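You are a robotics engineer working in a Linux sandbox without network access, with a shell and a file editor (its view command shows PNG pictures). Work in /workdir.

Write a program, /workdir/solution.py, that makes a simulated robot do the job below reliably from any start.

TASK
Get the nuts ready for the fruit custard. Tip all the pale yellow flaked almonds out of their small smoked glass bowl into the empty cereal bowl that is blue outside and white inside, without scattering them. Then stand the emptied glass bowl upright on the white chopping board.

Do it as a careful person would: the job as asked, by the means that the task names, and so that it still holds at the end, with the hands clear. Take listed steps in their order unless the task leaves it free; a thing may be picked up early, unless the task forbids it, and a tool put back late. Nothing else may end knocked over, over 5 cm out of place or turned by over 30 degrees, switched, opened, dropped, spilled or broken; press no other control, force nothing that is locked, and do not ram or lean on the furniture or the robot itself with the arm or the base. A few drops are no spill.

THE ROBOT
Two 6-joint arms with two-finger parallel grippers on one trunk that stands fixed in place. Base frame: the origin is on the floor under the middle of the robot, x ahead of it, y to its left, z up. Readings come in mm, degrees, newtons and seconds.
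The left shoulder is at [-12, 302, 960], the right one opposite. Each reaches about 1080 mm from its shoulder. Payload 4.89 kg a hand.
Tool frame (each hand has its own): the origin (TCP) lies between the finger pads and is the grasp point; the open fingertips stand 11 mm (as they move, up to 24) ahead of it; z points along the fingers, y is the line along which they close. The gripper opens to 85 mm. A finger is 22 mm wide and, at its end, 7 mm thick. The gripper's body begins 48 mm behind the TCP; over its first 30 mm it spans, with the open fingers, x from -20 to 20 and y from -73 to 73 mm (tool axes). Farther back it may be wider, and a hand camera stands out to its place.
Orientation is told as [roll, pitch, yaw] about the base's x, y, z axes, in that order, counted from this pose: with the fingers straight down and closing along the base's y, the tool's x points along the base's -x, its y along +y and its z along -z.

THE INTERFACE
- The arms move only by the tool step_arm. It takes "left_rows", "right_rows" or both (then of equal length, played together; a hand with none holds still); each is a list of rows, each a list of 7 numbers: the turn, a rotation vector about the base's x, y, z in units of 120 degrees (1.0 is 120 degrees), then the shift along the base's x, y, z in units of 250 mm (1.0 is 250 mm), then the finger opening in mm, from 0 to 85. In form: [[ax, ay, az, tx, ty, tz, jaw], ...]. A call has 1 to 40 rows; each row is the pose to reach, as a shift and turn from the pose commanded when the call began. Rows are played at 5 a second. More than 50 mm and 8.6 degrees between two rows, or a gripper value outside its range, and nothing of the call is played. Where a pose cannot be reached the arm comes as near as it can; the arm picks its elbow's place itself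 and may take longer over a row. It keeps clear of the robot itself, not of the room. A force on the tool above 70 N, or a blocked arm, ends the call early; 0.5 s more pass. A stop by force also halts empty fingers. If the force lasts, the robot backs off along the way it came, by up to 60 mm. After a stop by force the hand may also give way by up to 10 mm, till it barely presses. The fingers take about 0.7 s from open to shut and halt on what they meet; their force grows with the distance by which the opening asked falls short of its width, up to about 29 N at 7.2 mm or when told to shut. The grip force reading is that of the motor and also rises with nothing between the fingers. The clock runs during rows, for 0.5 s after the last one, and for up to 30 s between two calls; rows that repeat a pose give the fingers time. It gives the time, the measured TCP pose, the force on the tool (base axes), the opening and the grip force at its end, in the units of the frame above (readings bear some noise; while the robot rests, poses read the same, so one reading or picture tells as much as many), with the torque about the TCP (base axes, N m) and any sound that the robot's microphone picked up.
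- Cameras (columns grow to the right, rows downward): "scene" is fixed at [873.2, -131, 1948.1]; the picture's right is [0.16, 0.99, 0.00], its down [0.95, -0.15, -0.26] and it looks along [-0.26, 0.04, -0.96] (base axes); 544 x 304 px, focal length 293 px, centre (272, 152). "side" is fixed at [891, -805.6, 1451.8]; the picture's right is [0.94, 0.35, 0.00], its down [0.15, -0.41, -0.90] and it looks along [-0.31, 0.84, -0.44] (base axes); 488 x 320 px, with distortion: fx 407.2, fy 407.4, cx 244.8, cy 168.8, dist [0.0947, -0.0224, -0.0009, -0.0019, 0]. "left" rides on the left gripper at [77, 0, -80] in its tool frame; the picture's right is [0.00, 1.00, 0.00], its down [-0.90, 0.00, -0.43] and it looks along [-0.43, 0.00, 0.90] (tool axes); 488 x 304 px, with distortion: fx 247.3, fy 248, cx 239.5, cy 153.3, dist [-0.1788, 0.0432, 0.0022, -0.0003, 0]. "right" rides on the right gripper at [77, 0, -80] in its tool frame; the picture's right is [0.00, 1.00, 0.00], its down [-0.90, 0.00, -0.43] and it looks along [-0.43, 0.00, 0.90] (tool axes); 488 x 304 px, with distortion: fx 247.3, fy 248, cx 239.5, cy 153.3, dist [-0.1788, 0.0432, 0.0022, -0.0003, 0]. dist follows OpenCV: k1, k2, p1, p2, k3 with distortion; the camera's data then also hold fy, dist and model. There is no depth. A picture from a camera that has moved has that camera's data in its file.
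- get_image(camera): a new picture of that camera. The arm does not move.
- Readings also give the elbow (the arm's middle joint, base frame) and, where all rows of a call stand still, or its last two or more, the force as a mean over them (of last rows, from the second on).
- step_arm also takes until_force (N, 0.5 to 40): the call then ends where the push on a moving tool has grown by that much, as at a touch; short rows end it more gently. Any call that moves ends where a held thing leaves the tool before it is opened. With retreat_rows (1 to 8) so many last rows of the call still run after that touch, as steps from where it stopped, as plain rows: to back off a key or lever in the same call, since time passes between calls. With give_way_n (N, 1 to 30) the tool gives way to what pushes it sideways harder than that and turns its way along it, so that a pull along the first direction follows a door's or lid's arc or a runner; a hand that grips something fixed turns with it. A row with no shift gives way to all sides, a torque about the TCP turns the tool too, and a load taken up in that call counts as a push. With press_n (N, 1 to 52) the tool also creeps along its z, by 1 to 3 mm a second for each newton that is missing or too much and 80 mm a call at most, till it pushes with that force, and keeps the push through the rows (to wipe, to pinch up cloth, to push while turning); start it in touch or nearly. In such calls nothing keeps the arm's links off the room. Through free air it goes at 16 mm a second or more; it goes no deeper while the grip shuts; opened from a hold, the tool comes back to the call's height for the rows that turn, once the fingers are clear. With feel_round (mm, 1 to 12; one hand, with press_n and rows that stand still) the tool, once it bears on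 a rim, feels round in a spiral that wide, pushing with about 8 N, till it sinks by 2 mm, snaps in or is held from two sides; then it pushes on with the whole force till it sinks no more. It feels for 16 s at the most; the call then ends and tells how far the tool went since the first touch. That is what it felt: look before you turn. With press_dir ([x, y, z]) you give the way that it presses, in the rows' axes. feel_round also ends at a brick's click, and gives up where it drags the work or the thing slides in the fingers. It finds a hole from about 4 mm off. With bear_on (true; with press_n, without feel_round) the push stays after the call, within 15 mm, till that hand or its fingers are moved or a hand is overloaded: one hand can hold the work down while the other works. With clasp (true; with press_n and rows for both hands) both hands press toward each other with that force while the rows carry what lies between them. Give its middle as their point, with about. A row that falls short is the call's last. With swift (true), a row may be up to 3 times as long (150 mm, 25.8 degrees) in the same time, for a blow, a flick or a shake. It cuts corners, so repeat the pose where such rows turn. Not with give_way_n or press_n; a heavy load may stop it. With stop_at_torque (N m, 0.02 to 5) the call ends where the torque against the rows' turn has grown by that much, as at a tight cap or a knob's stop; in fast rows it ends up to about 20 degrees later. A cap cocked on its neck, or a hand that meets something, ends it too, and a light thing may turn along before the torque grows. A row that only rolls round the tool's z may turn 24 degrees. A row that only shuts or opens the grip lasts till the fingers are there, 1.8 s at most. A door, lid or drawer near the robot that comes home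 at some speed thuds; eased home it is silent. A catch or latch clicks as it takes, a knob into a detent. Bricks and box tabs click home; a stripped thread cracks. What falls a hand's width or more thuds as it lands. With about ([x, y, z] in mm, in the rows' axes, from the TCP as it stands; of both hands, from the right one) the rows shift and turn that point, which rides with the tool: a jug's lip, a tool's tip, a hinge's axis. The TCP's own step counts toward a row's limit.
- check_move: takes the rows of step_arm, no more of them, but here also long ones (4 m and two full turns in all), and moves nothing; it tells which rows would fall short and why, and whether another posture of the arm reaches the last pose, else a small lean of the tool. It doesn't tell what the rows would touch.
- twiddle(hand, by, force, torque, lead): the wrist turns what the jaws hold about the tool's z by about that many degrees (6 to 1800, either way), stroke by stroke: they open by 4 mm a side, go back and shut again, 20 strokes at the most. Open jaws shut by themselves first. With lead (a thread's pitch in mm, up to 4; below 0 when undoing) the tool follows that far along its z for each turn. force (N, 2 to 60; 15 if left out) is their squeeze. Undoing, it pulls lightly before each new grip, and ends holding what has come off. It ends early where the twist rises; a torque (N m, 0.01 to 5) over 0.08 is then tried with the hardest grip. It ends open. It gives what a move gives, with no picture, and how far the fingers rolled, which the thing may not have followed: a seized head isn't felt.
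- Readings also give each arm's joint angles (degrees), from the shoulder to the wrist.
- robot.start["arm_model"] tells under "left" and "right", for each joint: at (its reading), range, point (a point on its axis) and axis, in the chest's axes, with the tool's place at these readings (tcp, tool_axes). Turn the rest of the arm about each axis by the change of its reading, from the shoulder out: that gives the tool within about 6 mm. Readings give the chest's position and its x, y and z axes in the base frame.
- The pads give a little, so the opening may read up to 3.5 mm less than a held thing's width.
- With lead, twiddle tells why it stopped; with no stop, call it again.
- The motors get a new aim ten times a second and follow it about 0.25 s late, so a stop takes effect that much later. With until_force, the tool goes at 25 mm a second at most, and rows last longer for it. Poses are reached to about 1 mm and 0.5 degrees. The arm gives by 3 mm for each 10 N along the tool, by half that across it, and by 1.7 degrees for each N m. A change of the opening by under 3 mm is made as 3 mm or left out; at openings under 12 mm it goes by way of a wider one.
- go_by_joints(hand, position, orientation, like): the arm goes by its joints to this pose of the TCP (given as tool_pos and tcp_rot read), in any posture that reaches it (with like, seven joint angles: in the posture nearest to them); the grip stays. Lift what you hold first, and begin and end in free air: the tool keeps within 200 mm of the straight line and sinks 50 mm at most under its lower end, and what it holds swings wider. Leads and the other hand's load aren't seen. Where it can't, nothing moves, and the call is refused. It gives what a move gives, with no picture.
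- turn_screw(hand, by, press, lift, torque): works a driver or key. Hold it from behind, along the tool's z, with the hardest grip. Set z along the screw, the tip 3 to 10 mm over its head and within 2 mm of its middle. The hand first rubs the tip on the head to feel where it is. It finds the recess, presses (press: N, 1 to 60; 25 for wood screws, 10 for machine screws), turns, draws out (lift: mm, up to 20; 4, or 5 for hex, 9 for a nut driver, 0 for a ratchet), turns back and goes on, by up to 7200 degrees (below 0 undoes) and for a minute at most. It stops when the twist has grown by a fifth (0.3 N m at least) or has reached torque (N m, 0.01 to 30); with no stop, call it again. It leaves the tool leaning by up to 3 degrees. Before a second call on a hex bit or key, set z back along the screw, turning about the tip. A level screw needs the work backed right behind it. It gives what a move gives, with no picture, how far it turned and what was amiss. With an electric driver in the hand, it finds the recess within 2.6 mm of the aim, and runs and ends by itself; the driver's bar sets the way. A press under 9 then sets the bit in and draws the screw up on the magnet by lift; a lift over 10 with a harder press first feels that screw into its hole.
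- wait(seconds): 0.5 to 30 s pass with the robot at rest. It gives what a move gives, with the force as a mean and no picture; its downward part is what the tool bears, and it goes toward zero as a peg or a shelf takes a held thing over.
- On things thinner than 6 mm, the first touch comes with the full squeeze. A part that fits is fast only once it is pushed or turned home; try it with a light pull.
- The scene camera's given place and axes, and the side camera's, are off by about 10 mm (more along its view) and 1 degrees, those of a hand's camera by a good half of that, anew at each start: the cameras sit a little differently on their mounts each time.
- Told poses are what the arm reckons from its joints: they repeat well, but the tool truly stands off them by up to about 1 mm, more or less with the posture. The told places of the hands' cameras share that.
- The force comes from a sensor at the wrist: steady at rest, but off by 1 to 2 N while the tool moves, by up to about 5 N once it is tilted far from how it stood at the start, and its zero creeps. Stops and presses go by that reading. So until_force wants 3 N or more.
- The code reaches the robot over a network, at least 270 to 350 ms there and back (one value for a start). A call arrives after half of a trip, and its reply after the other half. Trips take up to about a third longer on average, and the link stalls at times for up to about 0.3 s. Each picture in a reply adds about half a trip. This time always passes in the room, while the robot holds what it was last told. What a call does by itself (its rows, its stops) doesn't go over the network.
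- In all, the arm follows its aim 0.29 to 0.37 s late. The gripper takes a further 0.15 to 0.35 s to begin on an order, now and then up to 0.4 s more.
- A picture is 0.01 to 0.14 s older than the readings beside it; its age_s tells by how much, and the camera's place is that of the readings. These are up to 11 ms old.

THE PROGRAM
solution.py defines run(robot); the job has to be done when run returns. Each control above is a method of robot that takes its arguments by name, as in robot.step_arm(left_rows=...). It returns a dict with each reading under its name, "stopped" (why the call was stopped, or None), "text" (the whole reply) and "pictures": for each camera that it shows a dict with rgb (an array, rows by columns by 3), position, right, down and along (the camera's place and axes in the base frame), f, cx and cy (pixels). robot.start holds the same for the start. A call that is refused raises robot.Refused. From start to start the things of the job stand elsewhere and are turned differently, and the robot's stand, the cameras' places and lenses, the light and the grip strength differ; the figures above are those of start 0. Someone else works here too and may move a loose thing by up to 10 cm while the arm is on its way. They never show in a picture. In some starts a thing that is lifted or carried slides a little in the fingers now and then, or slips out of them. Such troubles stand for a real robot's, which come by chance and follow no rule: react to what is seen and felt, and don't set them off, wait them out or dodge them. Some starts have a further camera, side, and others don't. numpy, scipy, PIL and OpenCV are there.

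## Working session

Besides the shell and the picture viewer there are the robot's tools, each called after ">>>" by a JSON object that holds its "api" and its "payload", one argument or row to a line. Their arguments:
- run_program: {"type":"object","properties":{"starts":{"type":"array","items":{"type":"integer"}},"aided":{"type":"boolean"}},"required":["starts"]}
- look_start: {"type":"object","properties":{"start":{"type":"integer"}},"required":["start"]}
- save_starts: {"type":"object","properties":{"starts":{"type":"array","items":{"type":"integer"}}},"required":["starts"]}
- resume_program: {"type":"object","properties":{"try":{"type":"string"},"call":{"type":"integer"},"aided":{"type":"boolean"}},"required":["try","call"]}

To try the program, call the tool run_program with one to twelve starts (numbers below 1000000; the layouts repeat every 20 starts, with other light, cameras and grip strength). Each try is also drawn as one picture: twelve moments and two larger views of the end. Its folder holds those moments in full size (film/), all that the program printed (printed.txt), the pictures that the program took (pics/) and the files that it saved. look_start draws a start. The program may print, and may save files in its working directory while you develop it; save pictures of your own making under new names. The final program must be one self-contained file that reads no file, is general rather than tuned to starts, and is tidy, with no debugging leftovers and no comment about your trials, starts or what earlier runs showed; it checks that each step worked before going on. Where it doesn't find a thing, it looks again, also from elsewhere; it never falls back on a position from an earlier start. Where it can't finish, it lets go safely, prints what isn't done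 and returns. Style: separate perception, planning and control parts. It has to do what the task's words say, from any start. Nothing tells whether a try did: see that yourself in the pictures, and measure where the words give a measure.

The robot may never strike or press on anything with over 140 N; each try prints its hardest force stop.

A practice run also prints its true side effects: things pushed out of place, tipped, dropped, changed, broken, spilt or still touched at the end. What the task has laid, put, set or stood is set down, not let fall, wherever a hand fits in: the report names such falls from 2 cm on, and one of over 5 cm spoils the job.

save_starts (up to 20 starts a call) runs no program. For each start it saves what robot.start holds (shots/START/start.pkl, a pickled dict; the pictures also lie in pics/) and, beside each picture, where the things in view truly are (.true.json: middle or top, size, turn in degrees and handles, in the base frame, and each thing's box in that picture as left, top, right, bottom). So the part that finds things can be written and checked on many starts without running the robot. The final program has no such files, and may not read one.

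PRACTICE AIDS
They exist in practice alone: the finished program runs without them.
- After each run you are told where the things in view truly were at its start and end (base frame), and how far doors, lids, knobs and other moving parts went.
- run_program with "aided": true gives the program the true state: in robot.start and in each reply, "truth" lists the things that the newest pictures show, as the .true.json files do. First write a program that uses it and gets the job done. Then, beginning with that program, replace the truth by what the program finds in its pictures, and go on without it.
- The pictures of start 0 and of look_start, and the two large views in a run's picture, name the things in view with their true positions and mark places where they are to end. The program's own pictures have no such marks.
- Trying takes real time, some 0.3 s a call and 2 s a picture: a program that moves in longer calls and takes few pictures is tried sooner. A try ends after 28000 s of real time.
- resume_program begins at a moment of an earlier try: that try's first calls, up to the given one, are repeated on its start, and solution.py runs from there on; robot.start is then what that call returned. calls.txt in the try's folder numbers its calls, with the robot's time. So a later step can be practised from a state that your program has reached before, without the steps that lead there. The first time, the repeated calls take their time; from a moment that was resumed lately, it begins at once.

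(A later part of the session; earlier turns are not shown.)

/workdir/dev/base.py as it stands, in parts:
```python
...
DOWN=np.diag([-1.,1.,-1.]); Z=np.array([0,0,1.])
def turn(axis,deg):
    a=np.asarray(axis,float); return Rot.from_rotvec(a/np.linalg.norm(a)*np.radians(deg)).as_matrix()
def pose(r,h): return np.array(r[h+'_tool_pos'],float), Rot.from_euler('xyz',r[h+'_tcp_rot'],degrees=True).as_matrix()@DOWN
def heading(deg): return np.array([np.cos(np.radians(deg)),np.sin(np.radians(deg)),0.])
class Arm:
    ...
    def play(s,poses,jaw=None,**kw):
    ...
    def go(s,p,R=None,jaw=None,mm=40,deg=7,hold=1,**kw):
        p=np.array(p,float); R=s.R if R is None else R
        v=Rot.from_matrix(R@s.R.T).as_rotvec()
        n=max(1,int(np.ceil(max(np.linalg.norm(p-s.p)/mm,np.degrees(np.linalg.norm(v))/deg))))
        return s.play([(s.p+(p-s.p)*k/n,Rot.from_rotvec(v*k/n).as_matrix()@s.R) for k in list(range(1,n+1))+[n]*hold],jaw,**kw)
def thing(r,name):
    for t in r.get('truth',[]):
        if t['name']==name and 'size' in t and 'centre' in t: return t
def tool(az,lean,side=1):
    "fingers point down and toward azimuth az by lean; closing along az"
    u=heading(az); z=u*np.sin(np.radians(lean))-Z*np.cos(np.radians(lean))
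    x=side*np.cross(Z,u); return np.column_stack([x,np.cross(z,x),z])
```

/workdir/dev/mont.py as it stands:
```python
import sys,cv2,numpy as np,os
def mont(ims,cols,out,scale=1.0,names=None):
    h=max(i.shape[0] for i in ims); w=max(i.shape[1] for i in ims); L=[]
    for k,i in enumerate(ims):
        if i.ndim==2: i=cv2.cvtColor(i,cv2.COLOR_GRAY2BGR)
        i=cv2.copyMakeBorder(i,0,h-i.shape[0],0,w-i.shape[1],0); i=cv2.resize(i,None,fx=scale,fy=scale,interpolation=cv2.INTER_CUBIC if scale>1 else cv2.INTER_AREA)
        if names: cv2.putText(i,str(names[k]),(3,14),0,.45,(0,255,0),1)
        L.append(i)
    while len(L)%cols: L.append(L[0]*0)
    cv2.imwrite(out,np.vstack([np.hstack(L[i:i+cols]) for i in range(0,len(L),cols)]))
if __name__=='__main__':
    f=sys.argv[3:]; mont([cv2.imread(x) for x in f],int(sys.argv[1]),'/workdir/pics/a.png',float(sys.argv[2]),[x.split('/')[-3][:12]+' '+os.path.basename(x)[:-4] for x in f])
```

View /workdir/pics/a.png

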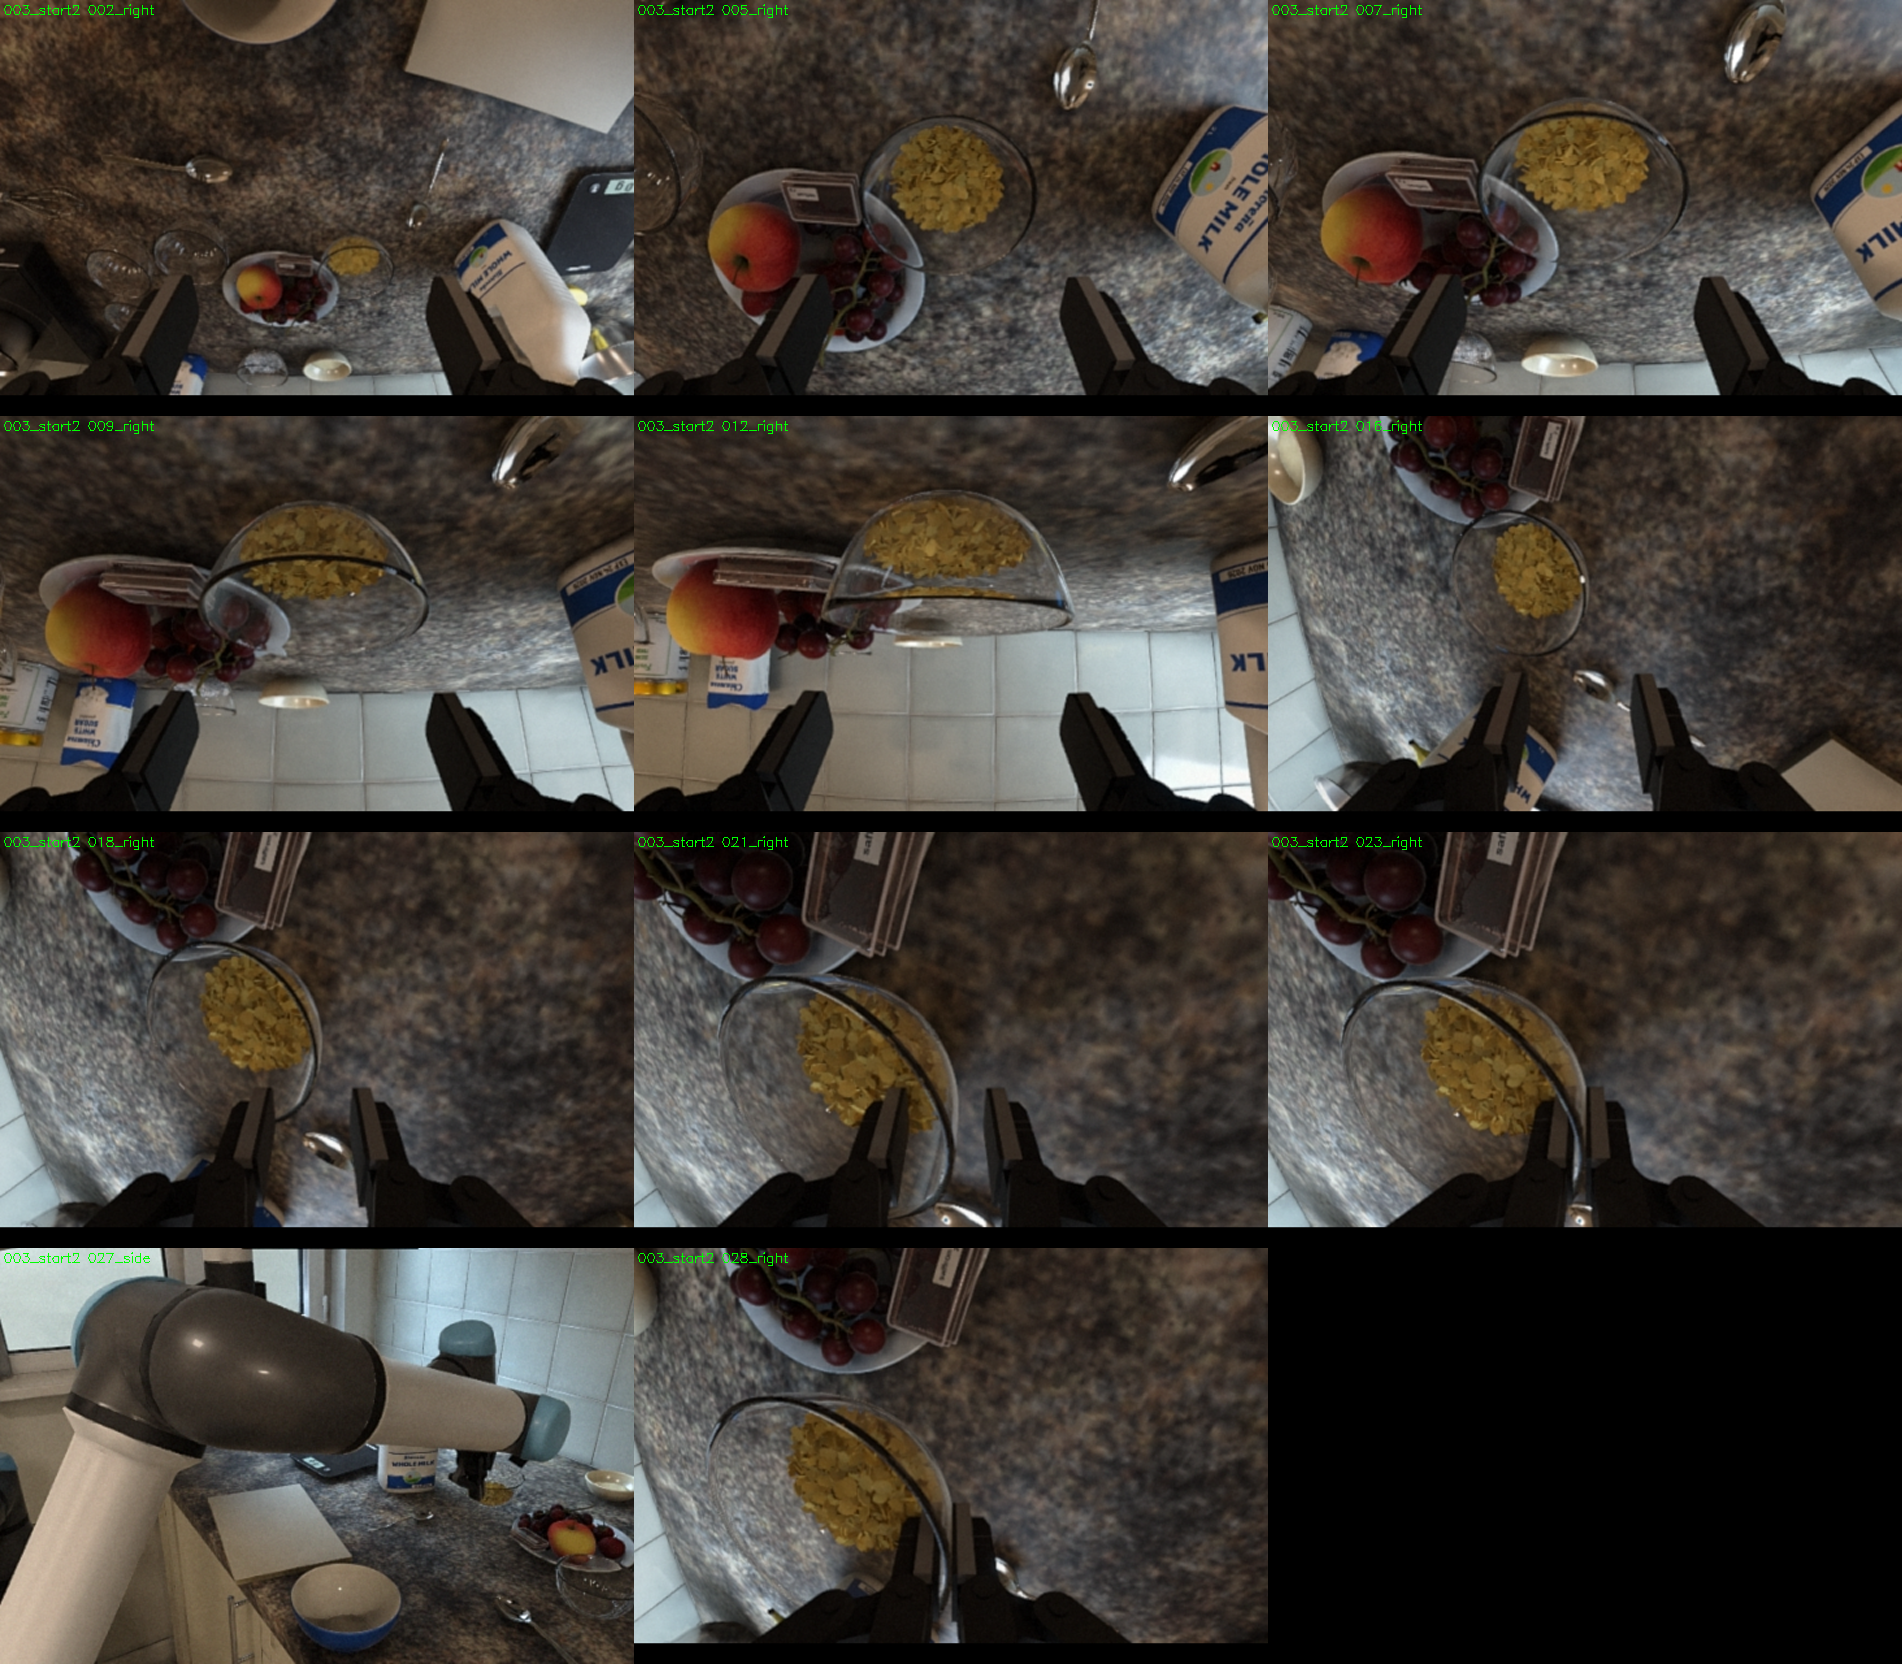

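```bash
cd /workdir; cat > dev/kin.py <<'E'
from base import *
class Chain:
    def __init__(s,start,h):
        m=start['arm_model'][h]; s.keep=[i for i,a in enumerate(m['axis']) if np.any(a)]
        A=np.array(start['chest axes']).T; c=np.array(start['chest position'])
        s.at=np.array(m['at'])[s.keep]; s.rng=np.array(m['range'])[s.keep]
        s.pt=np.array(m['point'])[s.keep]@A.T+c; s.ax=np.array(m['axis'])[s.keep]@A.T; s.ax/=np.linalg.norm(s.ax,axis=1)[:,None]
        s.tcp=A@m['tcp']+c; s.R=A@np.array(m['tool_axes']).T
    def fk(s,q):
        R=np.eye(3); t=np.zeros(3); P=[];X=[]
        for T,p,a in zip(Rot.from_rotvec(s.ax*np.radians(q-s.at)[:,None]).as_matrix(),s.pt,s.ax):
            P.append(R@p+t); X.append(R@a); t=t+R@(p-T@p); R=R@T
        return R@s.tcp+t,R@s.R,np.array(P),np.array(X)
    def ik(s,p,R,q):
        q=q.copy()
        for _ in range(30):
            t,T,P,X=s.fk(q); e=np.r_[p-t,200*Rot.from_matrix(R@T.T).as_rotvec()]
            if np.linalg.norm(e)<.5: return q,P
            J=np.vstack([np.cross(X,t-P).T,200*X.T])
            d=np.degrees(np.linalg.solve(J.T@J+10*np.eye(6),J.T@e)); q+=d*min(1,20/abs(d).max())
        return None,None
E
cat > dev/study.py <<'E'
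from kin import *
st=pickle.load(open('shots/2/start.pkl','rb')); C=Chain(st,'right')
q0=np.array([12.1,32.0,75.4,127.2,88.9,-92.5]); print(C.fk(q0)[0])
def follow(poses,q):
    Q=[];PP=[]
    for p,R in poses:
        q,P=C.ik(p,R,q)
        if q is None: return None,None
        Q.append(q);PP.append(P)
    return np.array(Q),np.array(PP)
for c in [(457,-213),(641,-316),(494,-102),(585,-387),(400,-300),(600,-480),(700,-200)]:
  print(c)
  for az in range(-180,181,20):
    side=-1
    lip=np.array([*c,985.])-heading(az)*20
    ps=[]
    for k in np.linspace(0,1,12):
        a=15+(az-15)*k; ps.append((np.array([787,-120,1020.])*(1-k)+k*(lip+Z*50-heading(az)*107),tool(a,17,side)))
    for th in range(0,121,5):
        T=turn(np.cross(Z,heading(az)),th)
        ps.append((lip+Z*50*max(0,1-th/60)+T@(-heading(az)*107-Z*4),T@tool(az,17,side)))
    Q,P=follow(ps,q0)
    if Q is None: continue
    m=np.minimum(Q-C.rng[:,0],C.rng[:,1]-Q).min(0)
    if Q[:,4].min()<12 or Q[:,4].max()>168 or m[:5].min()<0: continue
    print('  az',az,'min',Q.min(0).round(),'max',Q.max(0).round(),'step',abs(np.diff(Q[12:],axis=0)).max().round(),'w1',P[-1,3].round(),'w3',P[-1,5].round())
E
python3 dev/study.py
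```

```text
[ 789.06139465 -121.99822612 1009.38307707]
(457, -213)
  az -100 min [ -31.  -16.   72.   10.   17. -120.] max [ 30.  32. 129. 122. 107.  41.] step 17.0 w1 [ 392. -612. 1109.] w3 [ 428. -379. 1048.]
  az -80 min [ -25.   -9.   72.   15.   32. -108.] max [ 34.  32. 115. 124. 107.  25.] step 9.0 w1 [ 485. -606. 1118.] w3 [ 486. -379. 1048.]
  az -60 min [ -17.   -8.   72.   15.   45. -102.] max [ 36.  32. 109. 125. 107.   6.] step 6.0 w1 [ 581. -573. 1121.] w3 [ 541. -359. 1048.]
  az -40 min [ -9. -12.  72.  11.  58. -98.] max [ 35.  38. 119. 127. 106. -16.] step 5.0 w1 [ 665. -513. 1122.] w3 [ 586. -321. 1048.]
  az -20 min [ -2. -21.  66.   7.  71. -94.] max [ 30.  45. 128. 129. 103. -42.] step 5.0 w1 [ 727. -432. 1122.] w3 [ 615. -271. 1048.]
  az 0 min [  6. -32.  56.   3.  83. -93.] max [ 18.  50. 135. 130.  95. -72.] step 6.0 w1 [ 759. -337. 1122.] w3 [ 626. -213. 1048.]
  az 20 min [   1.  -39.   50.    0.   85. -108.] max [ 14.  53. 137. 130.  96. -89.] step 5.0 w1 [ 760. -240. 1122.] w3 [ 616. -155. 1048.]
  az 40 min [ -13.  -39.   51.   -0.   76. -142.] max [ 21.  53. 136. 129. 110. -86.] step 5.0 w1 [ 729. -152. 1122.] w3 [ 586. -105. 1048.]
  az 60 min [ -20.  -31.   57.    1.   73. -169.] max [ 28.  50. 131. 127. 123. -82.] step 6.0 w1 [ 673.  -82. 1122.] w3 [ 541.  -67. 1048.]
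  az 80 min [ -20.  -20.   67.    3.   73. -190.] max [ 35.  44. 123. 126. 137. -77.] step 7.0 w1 [ 601.  -38. 1120.] w3 [ 486.  -47. 1048.]
  az 100 min [ -16.  -10.   72.    2.   73. -207.] max [ 40.  38. 114. 124. 152. -69.] step 10.0 w1 [ 525.  -22. 1116.] w3 [ 428.  -47. 1048.]
(641, -316)
  az -180 min [ -6.   8.  43.  70.  85. -93.] max [ 13.  43. 134. 270. 107.  91.] step 10.0 w1 [ 385. -445.  928.] w3 [ 473. -316. 1048.]
  az -100 min [ -30.   10.   72.   -4.   18. -121.] max [ 16.  37. 101. 122. 107.  26.] step 15.0 w1 [ 578. -715. 1109.] w3 [ 612. -482. 1048.]
  az -80 min [ -26.   12.   65.   -1.   34. -107.] max [ 17.  45.  89. 122. 107.   7.] step 8.0 w1 [ 664. -708. 1118.] w3 [ 670. -482. 1048.]
  az -60 min [ -21.    8.   44.   -6.   49. -100.] max [ 16.  57.  99. 124. 107. -15.] step 7.0 w1 [ 756. -675. 1121.] w3 [ 725. -462. 1048.]
  az -40 min [-15.   0.   4. -24.  64. -96.] max [ 13.  77. 110. 126. 103. -39.] step 12.0 w1 [ 836. -616. 1122.] w3 [ 770. -424. 1048.]
  az 80 min [ -23.    8.   38.  -17.   73. -194.] max [ 20.  60.  98. 123. 152. -68.] step 11.0 w1 [ 770. -160. 1116.] w3 [ 670. -150. 1048.]
  az 140 min [ -12.   12.   60.   78.   73. -291.] max [ 19.  43. 116. 264. 148. -93.] step 11.0 w1 [ 519. -251.  934.] w3 [ 512. -208. 1048.]
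  az 160 min [  -7.   10.   50.   73.   73. -277.] max [ 12.  39. 126. 266. 119. -93.] step 9.0 w1 [ 439. -346.  929.] w3 [ 483. -258. 1048.]
  az 180 min [  -6.    8.   44.   70.   73. -273.] max [ 12.  43. 134. 270.  91. -93.] step 10.0 w1 [ 385. -445.  928.] w3 [ 473. -316. 1048.]
(494, -102)
  az -180 min [ 12.   4.  57.  76.  85. -93.] max [ 40.  36. 131. 270. 129. 110.] step 10.0 w1 [ 332. -180.  929.] w3 [ 326. -102. 1048.]
  az -80 min [  -9.    2.   72.    1.   17. -123.] max [ 40.  32. 112. 122. 107.  31.] step 17.0 w1 [ 576. -498. 1107.] w3 [ 523. -268. 1048.]
  az -60 min [  -5.    5.   72.    6.   33. -108.] max [ 43.  36.  99. 123. 107.  13.] step 8.0 w1 [ 654. -462. 1118.] w3 [ 578. -248. 1048.]
  az -40 min [   1.    3.   65.    3.   47. -101.] max [ 43.  45. 103. 125. 107.  -7.] step 6.0 w1 [ 730. -399. 1121.] w3 [ 623. -210. 1048.]
  az -20 min [  8.  -4.  46.  -3.  61. -97.] max [ 40.  55. 114. 127. 105. -31.] step 6.0 w1 [ 786. -316. 1122.] w3 [ 652. -160. 1048.]
  az 0 min [ 12. -13.  26. -12.  75. -93.] max [ 34.  66. 123. 129.  99. -58.] step 7.0 w1 [ 814. -220. 1122.] w3 [ 662. -102. 1048.]
  az 80 min [  -2.  -11.   31.  -12.   73. -171.] max [ 40.  63. 118. 125. 131. -79.] step 7.0 w1 [ 644.   81. 1121.] w3 [ 523.   64. 1048.]
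  az 100 min [  -1.   -1.   51.   -8.   73. -192.] max [ 45.  53. 108. 124. 146. -72.] step 9.0 w1 [ 564.   97. 1118.] w3 [ 465.   64. 1048.]
  az 120 min [   1.    5.   66.  -13.   73. -210.] max [ 49.  46. 100. 122. 163. -57.] step 18.0 w1 [ 495.   88. 1107.] w3 [ 410.   44. 1048.]
  az 160 min [   7.    6.   72.   84.   73. -300.] max [ 48.  42. 121. 272. 157. -93.] step 14.0 w1 [374. -56. 940.] w3 [ 336.  -44. 1048.]
  az 180 min [   9.    4.   66.   79.   73. -281.] max [ 40.  36. 131. 270. 129. -93.] step 10.0 w1 [ 332. -180.  929.] w3 [ 326. -102. 1048.]
(585, -387)
  az -100 min [ -40.    3.   72.    7.   28. -111.] max [ 13.  32. 104. 122. 107.  20.] step 10.0 w1 [ 489. -773. 1116.] w3 [ 556. -553. 1048.]
  az -80 min [ -34.    3.   72.    6.   43. -103.] max [ 13.  40. 101. 123. 107.   1.] step 7.0 w1 [ 585. -771. 1120.] w3 [ 614. -553. 1048.]
  az -60 min [-28.  -2.  57.   1.  57. -98.] max [ 12.  50. 112. 125. 106. -22.] step 6.0 w1 [ 682. -742. 1122.] w3 [ 669. -533. 1048.]
  az -40 min [-21. -11.  39.  -6.  70. -94.] max [ 12.  59. 121. 128. 102. -47.] step 6.0 w1 [ 765. -685. 1122.] w3 [ 714. -496. 1048.]
  az -20 min [-14. -19.  20. -14.  84. -93.] max [ 12.  69. 128. 130.  94. -76.] step 7.0 w1 [ 825. -607. 1122.] w3 [ 743. -445. 1047.]
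  az 20 min [ -29.  -22.   11.  -20.   77. -138.] max [ 12.  73. 129. 129. 112. -85.] step 8.0 w1 [ 857. -423. 1122.] w3 [ 743. -329. 1048.]
  az 40 min [ -34.  -16.   30.  -12.   74. -164.] max [ 12.  64. 123. 127. 126. -81.] step 7.0 w1 [ 828. -340. 1122.] w3 [ 714. -279. 1048.]
  az 60 min [ -35.   -6.   48.   -7.   73. -186.] max [ 12.  55. 114. 126. 141. -75.] step 8.0 w1 [ 775. -275. 1120.] w3 [ 669. -241. 1048.]
  az 80 min [ -33.    2.   64.   -8.   73. -204.] max [ 15.  47. 103. 124. 156. -65.] step 13.0 w1 [ 711. -235. 1113.] w3 [ 614. -221. 1048.]
  az 140 min [ -19.    3.   71.   81.   73. -286.] max [ 12.  37. 129. 270. 141. -93.] step 11.0 w1 [ 442. -333.  931.] w3 [ 456. -279. 1048.]
(400, -300)
  az -140 min [ -88.  -60.   72.    5.   15. -106.] max [ 18.  32. 154. 136. 107.  64.] step 34.0 w1 [  71. -512. 1119.] w3 [ 271. -408. 1048.]
  az -120 min [ -63.  -39.   72.   19.   24. -109.] max [ 20.  32. 140. 123. 107.  50.] step 15.0 w1 [ 172. -623. 1117.] w3 [ 316. -446. 1048.]
  az -100 min [ -50.  -27.   72.   23.   35. -105.] max [ 24.  32. 128. 124. 107.  35.] step 9.0 w1 [ 278. -669. 1119.] w3 [ 371. -466. 1048.]
  az -80 min [ -39.  -21.   72.   22.   46. -101.] max [ 28.  32. 120. 125. 107.  19.] step 7.0 w1 [ 388. -679. 1121.] w3 [ 429. -466. 1048.]
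  az -60 min [-29. -22.  72.  20.  57. -98.] max [ 30.  32. 122. 126. 107.  -0.] step 5.0 w1 [ 494. -654. 1122.] w3 [ 484. -446. 1048.]
  az -40 min [-20. -29.  72.  17.  68. -95.] max [ 27.  32. 131. 128. 106. -24.] step 5.0 w1 [ 584. -599. 1122.] w3 [ 529. -408. 1048.]
  az -20 min [-10. -42.  72.  14.  80. -93.] max [ 17.  36. 137. 130. 100. -54.] step 5.0 w1 [ 650. -520. 1122.] w3 [ 559. -358. 1048.]
  az 0 min [ -6. -57.  72.  12.  88. -96.] max [ 12.  40. 141. 130.  91. -88.] step 5.0 w1 [ 686. -428. 1122.] w3 [ 569. -300. 1048.]
  az 20 min [ -37.  -65.   72.   11.   76. -145.] max [ 12.  41. 139. 130. 103. -87.] step 9.0 w1 [ 689. -332. 1122.] w3 [ 559. -242. 1048.]
  az 40 min [ -47.  -56.   72.   11.   73. -177.] max [ 16.  40. 137. 129. 116. -84.] step 8.0 w1 [ 661. -245. 1122.] w3 [ 529. -192. 1048.]
  az 60 min [ -45.  -42.   72.   11.   73. -196.] max [ 23.  36. 133. 128. 128. -80.] step 6.0 w1 [ 609. -175. 1121.] w3 [ 484. -154. 1048.]
  az 80 min [ -39.  -29.   72.   11.   73. -210.] max [ 30.  32. 127. 126. 142. -75.] step 7.0 w1 [ 539. -131. 1119.] w3 [ 429. -134. 1048.]
  az 100 min [ -32.  -22.   72.    8.   73. -223.] max [ 36.  32. 123. 125. 156. -65.] step 12.0 w1 [ 466. -113. 1114.] w3 [ 371. -134. 1048.]
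(600, -480)
  az -120 min [ -51.    3.   72.    1.   19. -120.] max [ 12.  32. 109. 122. 107.  29.] step 15.0 w1 [ 402. -832. 1109.] w3 [ 516. -626. 1048.]
  az -100 min [ -46.    6.   72.    6.   34. -107.] max [ 12.  38.  97. 123. 107.  11.] step 8.0 w1 [ 487. -856. 1118.] w3 [ 571. -646. 1048.]
  az -80 min [ -40.    3.   61.    2.   49. -101.] max [ 12.  47. 104. 124. 107. -10.] step 6.0 w1 [ 586. -857. 1121.] w3 [ 629. -646. 1048.]
  az -60 min [-34.  -4.  42.  -5.  63. -96.] max [ 12.  58. 115. 126. 104. -34.] step 6.0 w1 [ 683. -830. 1122.] w3 [ 684. -626. 1048.]
  az -40 min [-27. -13.  19. -15.  77. -93.] max [ 12.  69. 123. 129.  98. -61.] step 7.0 w1 [ 766. -774. 1122.] w3 [ 729. -588. 1047.]
  az 40 min [ -44.   -9.   32.  -13.   73. -174.] max [ 12.  63. 117. 127. 133. -79.] step 7.0 w1 [ 829. -437. 1121.] w3 [ 729. -372. 1048.]
  az 60 min [ -43.    0.   51.   -9.   73. -194.] max [ 12.  53. 107. 125. 148. -71.] step 10.0 w1 [ 779. -375. 1117.] w3 [ 684. -334. 1048.]
  az 80 min [ -40.    6.   66.  -16.   73. -212.] max [ 12.  46. 100. 124. 165. -53.] step 21.0 w1 [ 723. -337. 1103.] w3 [ 629. -314. 1048.]
  az 120 min [ -31.    6.   72.   83.   73. -296.] max [ 12.  41. 122. 270. 153. -93.] step 13.0 w1 [ 526. -372.  937.] w3 [ 516. -334. 1048.]
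  az 140 min [ -26.    5.   64.   78.   73. -279.] max [ 12.  36. 131. 270. 125. -93.] step 10.0 w1 [ 415. -438.  929.] w3 [ 471. -372. 1048.]
(700, -200)
  az -80 min [ -15.   24.   51.  -14.   23. -116.] max [ 24.  54.  78. 121. 107.  14.] step 13.0 w1 [ 761. -597. 1113.] w3 [ 729. -366. 1048.]
  az -60 min [ -11.   23.   14.  -23.   39. -105.] max [ 24.  72.  79. 122. 107.  -6.] step 9.0 w1 [ 842. -561. 1120.] w3 [ 784. -346. 1048.]
  az 140 min [  -3.   24.   42.   72.   73. -300.] max [ 29.  54.  98. 256. 157. -93.] step 13.0 w1 [ 604. -115.  941.] w3 [ 571.  -92. 1048.]
  az 160 min [   1.   22.   19.   60.   73. -282.] max [ 23.  56. 107. 255. 132. -93.] step 11.0 w1 [ 527. -214.  930.] w3 [ 542. -142. 1048.]
```

```bash
cd /workdir; cat dev/base.py > solution.py; cat >> solution.py <<'E'
def run(robot):
    a=Arm(robot,'right'); l=Arm(robot,'left'); log=[]; T={}
    def upd(r):
        for n in ('smoked glass bowl','cereal bowl','chopping board'):
            t=thing(r,n)
            if t:
                if n in T and np.linalg.norm(np.subtract(T[n]['centre'],t['centre']))>3 and n[0]!='s': print('MOVED',n,T[n]['centre'],t['centre'])
                T[n]=t
    def snap(tag,*cams):
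        for c in cams or ['right']:
            r=robot.get_image(camera=c); r['tag']=tag; log.append(r); upd(r)
        t=thing(r,'smoked glass bowl')
        if t:
            p,R=pose(r,'right'); print('   ',tag,t['centre'],'tilt',t['tilt'],'in hand',(R.T@(t['centre']-p)).round(1))
        return r
    def G(): 
        g=np.array(T['smoked glass bowl']['centre'],float); g[2]=953; return g
    upd(robot.start)
    l.go([400,480,1230],turn(Z,-70)@turn([0,1,0],-20)@DOWN); snap('watch','left','scene')
    g=G()
    c=np.array(T['cereal bowl']['centre'],float)
    a.go([c[0]-30,c[1],1200],DOWN); snap('cereal')
    R=turn([0,1,0],-10)@DOWN
    a.go([g[0]-70,g[1],1070],R); snap('top')
    az=15
    R=tool(az,17,-1)
    tcp=G()-heading(az)*52-Z*1
    a.go(tcp-R[:,2]*100,R,jaw=30); snap('far')
    for k in range(3):
        g=G(); tcp=g-heading(az)*52-Z*1
        a.go(tcp-R[:,2]*45,R,jaw=30); snap('near')
        if np.linalg.norm(G()-g)<3: break
    a.go(tcp,R,mm=10,until_force=5)
    a.go(tcp,R,jaw=0,hold=4); snap('shut')
    a.go(tcp+Z*45,R,mm=10,hold=3); snap('lifted')
    az=-60; u=heading(az); R=tool(az,17,-1)
    def pour(th,c):
        Tn=turn(np.cross(Z,u),th)
        lip=np.array([c[0],c[1],968.])+u*np.interp(th,[0,60,120],[10,-10,-25])+Z*np.interp(th,[0,30,70,120],[70,55,15,10])
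        return lip+Tn@(-u*106.5-Z*1),Tn@R
    a.go(a.p+[-110,0,50],tool(-10,17,-1),mm=25,deg=5); snap('carry')
    for k in range(3):
        c=np.array(T['cereal bowl']['centre'],float)
        a.go(*pour(0,c),mm=25,deg=5); snap('over','left','right')
        if np.linalg.norm(c-T['cereal bowl']['centre'])<3: break
    a.play([pour(t,c) for t in range(0,51,5)]); snap('t50')
    a.play([pour(t,c) for t in np.arange(50,80.1,2)]); snap('t80')
    a.play([pour(t,c) for t in np.arange(80,100.1,2)]); snap('t100')
    a.play([pour(t,c) for t in np.arange(100,118.1,2)]); snap('t118','left','right')
    a.play([pour(t,c) for t in np.arange(118,-1,-5.9)]); snap('back')
    az=15;R=tool(az,17,-1)
    for k in range(3):
        b=np.array(T['chopping board']['centre'],float); b[2]=912+53
        tcp=b-heading(az)*52
        a.go(tcp+Z*75,R,mm=30); snap('board','left','right')
        if np.linalg.norm(b[:2]-T['chopping board']['centre'][:2])<3: break
    a.go(tcp+Z*12,R,mm=20,hold=2)
    a.go(tcp-Z*8,R,mm=3,until_force=4); snap('down')
    a.go(a.p,a.R,jaw=30,hold=3); snap('open')
    a.go(a.p-a.R[:,2]*100,mm=20); snap('end','scene','right')
    a.go([c[0]-30,c[1],1120],DOWN); snap('cereal2')
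    pickle.dump(log,open('log.pkl','wb'))
E
```

```text
(no output)
```

>>> {"api": "run_program", "payload": {
  "starts": [0],
  "aided": true
}}

```text
start 0: the program crashed; ended at 4 s after 3 calls; force stops 0; side effects: none; picture: runs/004_start0/film.png
truly, at the start (base frame, mm): smoked glass bowl middle [939.0, -108.0, 926.0], turned -90.0 degrees; cereal bowl middle [573.0, -250.0, 934.0], turned 153.0 degrees; chopping board top [587.0, 99.0, 912.0], turned -79.0 degrees; chopping board middle [587.0, 99.0, 906.0], turned -79.0 degrees
truly, at the end (base frame, mm): smoked glass bowl middle [939.0, -108.0, 926.0], turned -90.0 degrees; cereal bowl middle [573.0, -250.0, 934.0], turned 153.0 degrees; chopping board top [587.0, 99.0, 912.0], turned -79.0 degrees
left t 3.3 err [ 0.  -0.1 -0.3] 0.1 F [-0.6, -0.9, -0.1] T [0.15, -0.08, 0.02] open 85.2 0.0 q [-47.0, -22.0, 0.0, 94.3, 63.0, 72.3, -118.3] None []
Traceback (most recent call last):
  File "solution.py", line 54, in run
    l.go([400,480,1230],turn(Z,-70)@turn([0,1,0],-20)@DOWN); snap('watch','left','scene')
                                                             ~~~~^^^^^^^^^^^^^^^^^^^^^^^^
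  File "solution.py", line 49, in snap
    p,R=pose(r,'right'); print('   ',tag,t['centre'],'tilt',t['tilt'],'in hand',(R.T@(t['centre']-p)).round(1))
        ~~~~^^^^^^^^^^^
  File "solution.py", line 6, in pose
    def pose(r,h): return np.array(r[h+'_tool_pos'],float), Rot.from_euler('xyz',r[h+'_tcp_rot'],degrees=True).as_matrix()@DOWN
                                   ~^^^^^^^^^^^^^^^
KeyError: 'right_tool_pos'
```

```bash
cd /workdir; sed -i "s/p,R=pose(r,'right'); print/p,R=pose(a.last,'right'); print/; s/r\['tag'\]=tag;/r['tag']=tag; r['arm']={k:v for k,v in a.last.items() if k!='pictures'};/" solution.py
```

```text
(no output)
```

>>> {"api": "run_program", "payload": {
  "starts": [0],
  "aided": true
}}

```text
start 0: the program ran to its end; ended at 75 s after 45 calls; force stops 0; side effects: none; picture: runs/005_start0/film.png
truly, at the start (base frame, mm): smoked glass bowl middle [939.0, -108.0, 926.0], turned -90.0 degrees; cereal bowl middle [573.0, -250.0, 934.0], turned 153.0 degrees; chopping board top [587.0, 99.0, 912.0], turned -79.0 degrees; chopping board middle [587.0, 99.0, 906.0], turned -79.0 degrees
truly, at the end (base frame, mm): smoked glass bowl middle [589.0, 99.0, 938.0], turned -95.0 degrees; cereal bowl middle [573.0, -250.0, 934.0], turned 153.0 degrees; chopping board top [587.0, 99.0, 912.0], turned -79.0 degrees; spoon middle [782.0, -365.0, 909.0], turned 85.0 degrees; top counter drawer middle [732.0, -300.0, 771.0], slid to 0.0 (shut 0.0, open 475.0); chopping board middle [587.0, 99.0, 906.0], turned -79.0 degrees; fluted glass bowl middle [909.0, -343.0, 928.0], turned -90.0 degrees; teaspoon middle [818.0, -15.0, 907.0], turned -10.0 degrees; saffron box lid middle [947.0, -199.0, 930.0], turned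 -92.0 degrees
truly, parts that move: top counter drawer slides from 0 (shut) to 475 (open) mm: 0 at the start, 0 to 0 on the way, 0 at the end; kitchen scale tare button slides from 0 (shut) to 2 (open) mm: -0 at the start, -0 to -0 on the way, -0 at the end
52.0, -212.0, 1012.0] tilt 0 in hand [ -1.  -43.3  39.6]
right t 36.6 err [-0.3  0.5  0.6] 0.3 F [0.5, -0.1, -1.8] T [0.03, 0.08, 0.04] open 4.8 26.9 q [-1.2, 7.5, 0.0, 91.6, 80.7, 62.4, -35.9] None []
    t50 [543.0, -196.0, 1028.0] tilt 50 in hand [ -0.9 -42.9  39.6]
right t 41.3 err [-0.6 -0.1 -0. ] 0.4 F [1.7, -0.2, -1.8] T [-0.02, 0.11, 0.2] open 4.8 27.0 q [-11.6, 19.9, 0.0, 82.5, 49.8, 48.2, -62.6] None []
    t80 [548.0, -206.0, 1030.0] tilt 80 in hand [ -1.1 -43.3  39.9]
right t 44.9 err [-0.1  0.2  0.4] 0.1 F [2.5, 0.0, -1.6] T [-0.08, 0.04, 0.34] open 4.8 26.5 q [-15.5, 31.9, 0.0, 74.1, 25.7, 45.8, -83.2] None []
    t100 [555.0, -217.0, 1038.0] tilt 100 in hand [ -0.7 -42.9  40.4]
right t 48.4 err [ 0.3 -0.1 -0.1] 0.1 F [3.3, 0.5, -1.9] T [-0.05, -0.07, 0.48] open 4.8 26.3 q [-17.0, 43.8, 0.0, 67.8, 6.6, 48.1, -100.1] None []
    t118 [562.0, -230.0, 1038.0] tilt 118 in hand [ -0.3 -43.1  40.2]
right t 54.4 err [-0.2  0.4 -0.2] 0.4 F [-0.7, -0.1, -1.5] T [0.06, -0.05, 0.03] open 4.4 25.8 q [21.5, 5.6, 0.0, 102.0, 110.2, 106.4, -8.7] None []
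    back [552.0, -212.0, 1011.0] tilt 2 in hand [ -0.9 -44.   40. ]
right t 58.3 err [-0.1 -0.2 -0.2] 0.3 F [0.8, 0.1, -2.1] T [-0.04, 0.12, -0.01] open 4.1 26.1 q [37.8, 20.7, 0.0, 86.0, 122.2, 96.4, -68.0] None []
    board [588.0, 99.0, 1012.0] tilt 1 in hand [  0.  -42.9  41.9]
right t 61.4 err [-0.3 -0.1  0. ] 0.2 F [-0.1, 0.8, -1.6] T [-0.15, 0.03, -0.05] open 4.1 25.6 q [37.8, 23.7, 0.0, 91.5, 130.7, 96.5, -68.0] None []
right t 63.5 err [-0.1  0.3  8.8] 0.2 F [0.6, 0.7, -0.4] T [-0.1, 0.1, -0.04] open 4.1 25.6 q [37.8, 24.4, 0.0, 92.3, 132.3, 96.5, -68.0] stopped in row 7 (right hand): the force on the tool changed by as much as was asked; the commanded pose now lies on the row's line, as far along as the tool got []
    down [589.0, 99.0, 939.0] tilt 0 in hand [  0.7 -43.9  41.2]
right t 66.3 err [0. 0. 0.] 0.0 F [0.6, 0.8, -0.4] T [-0.13, 0.05, -0.05] open 29.9 0.1 q [37.8, 24.4, 0.0, 92.3, 132.4, 96.5, -68.0] None []
    open [589.0, 99.0, 938.0] tilt 0 in hand [  0.7 -43.6  42.2]
right t 69.0 err [-0.6  0.1  0.1] 0.0 F [0.4, 0.5, -1.2] T [-0.08, -0.01, -0.04] open 29.9 0.1 q [39.0, 16.8, 0.0, 88.1, 120.3, 96.8, -66.8] None []
    end [589.0, 99.0, 938.0] tilt 0 in hand [  1.  -44.1 142.4]
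right t 74.2 err [-0.4 -0.5  0. ] 0.3 F [-0.2, 0.1, 0.1] T [-0.03, -0.02, 0.01] open 29.9 0.0 q [4.3, 0.4, 0.0, 92.9, 93.2, 90.2, 4.1] None []
    cereal2 [589.0, 99.0, 938.0] tilt 0 in hand [-47.9 350.  180.7]
```

```bash
cd /workdir; cat > dev/view.py <<'E'
import sys,pickle,cv2; sys.path.insert(0,'/workdir/dev')
from mont import mont
log=pickle.load(open(sys.argv[1]+'/log.pkl','rb')); want=sys.argv[4:]
ims=[];n=[]
for r in log:
    for c,p in r['pictures'].items():
        if not want or r['tag'] in want or f"{r['tag']}:{c}" in want: ims.append(p['rgb'][...,::-1].copy()); n.append(r['tag']+' '+c)
mont(ims,int(sys.argv[2]),'/workdir/pics/a.png',float(sys.argv[3]),n)
E
python3 dev/view.py runs/005_start0 4 0.9; head -20 runs/005_start0/printed.txt | cut -c1-200
```

```text
left t 3.3 err [-0.2  0.6 -0.1] 0.3 F [-0.2, -1.0, -0.1] T [0.16, -0.03, 0.0] open 85.2 0.0 q [-47.1, -21.9, 0.0, 94.2, 62.8, 72.2, -118.4] None []
    watch [939.0, -108.0, 926.0] tilt 0 in hand [-594.4   70.7  366.6]
right t 6.5 err [-0.5 -0.1  0.1] 0.1 F [-0.5, 0.0, 0.0] T [-0.01, -0.05, 0.01] open 85.2 0.1 q [4.2, 0.8, 0.0, 80.8, 81.5, 89.9, 4.1] None []
    cereal [939.0, -108.0, 926.0] tilt 0 in hand [-397.   141.6  273.7]
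right t 10.2 err [-0.3  0.2 -0.2] 0.2 F [-0.4, 0.4, -0.2] T [-0.07, -0.07, -0.02] open 85.2 0.0 q [12.8, 51.5, 0.0, 28.7, 89.8, 92.1, 12.7] None []
    top [939.0, -108.0, 926.0] tilt 0 in hand [-44.5  -0.3 153.7]
right t 14.8 err [-0.5  0.1 -0.2] 0.2 F [0.4, 0.8, -0.5] T [-0.12, 0.02, -0.04] open 29.6 0.0 q [10.6, 41.6, 0.0, 52.5, 111.2, 88.8, -94.3] None []
    far [939.0, -108.0, 926.0] tilt 0 in hand [  0.2 -42.4 140.1]
right t 16.9 err [ 0.   0.4 -0.5] 0.2 F [0.2, 1.0, -0.4] T [-0.15, -0.01, -0.06] open 29.6 0.1 q [10.7, 45.5, 0.0, 53.5, 116.0, 88.8, -94.3] None []
    near [939.0, -108.0, 926.0] tilt 0 in hand [  0.3 -42.   84.6]
right t 20.3 err [0.3 0.2 0.2] 0.2 F [0.2, 0.7, -0.3] T [-0.11, -0.01, -0.04] open 29.6 0.0 q [10.7, 49.0, 0.0, 53.4, 119.5, 88.8, -94.2] None []
right t 22.9 err [ 0.3  0.2 -0.3] 0.1 F [0.2, 0.9, -0.5] T [-0.15, 0.08, -0.05] open 4.8 26.9 q [10.7, 49.1, 0.0, 53.3, 119.3, 88.8, -94.2] None []
    shut [940.0, -107.0, 927.0] tilt 0 in hand [ -0.6 -43.3  39.1]
right t 25.9 err [-0.6  0.4  0. ] 0.2 F [0.2, 0.7, -2.4] T [-0.14, 0.05, -0.07] open 4.8 26.4 q [10.8, 47.7, 0.0, 49.2, 113.8, 88.8, -94.2] None []
    lifted [940.0, -107.0, 972.0] tilt 0 in hand [ -0.2 -44.1  39.5]
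right t 28.6 err [-0.4  0.1  0.4] 0.3 F [0.3, 0.2, -2.1] T [-0.05, 0.07, -0.03] open 4.8 26.2 q [14.8, 31.8, 0.0, 68.4, 116.0, 97.0, -66.2] None []
    carry [831.0, -130.0, 1022.0] tilt 0 in hand [ -0.5 -43.4  40. ]
right t 32.4 err [-0.1 -0.2  0. ] 0.2 F [0.4, 0.4, -1.9] T [0.02, 0.1, -0.04] open 4.8 26.0 q [21.7, 5.6, 0.0, 102.1, 110.3, 107.0, -8.7] None []
    over [552.0, -212.0, 1012.0] tilt 0 in hand [ -1.  -43.3  39.6]
right t 36.6 err [-0.3  0.5  0.6] 0.3 F [0.5, -0.1, -1.8] T [0.03, 0.08, 0.04] open 4.8 26.9 q [-1.2, 7.5, 0.0, 91.6, 80.7, 62.4, -35.9] None []
```

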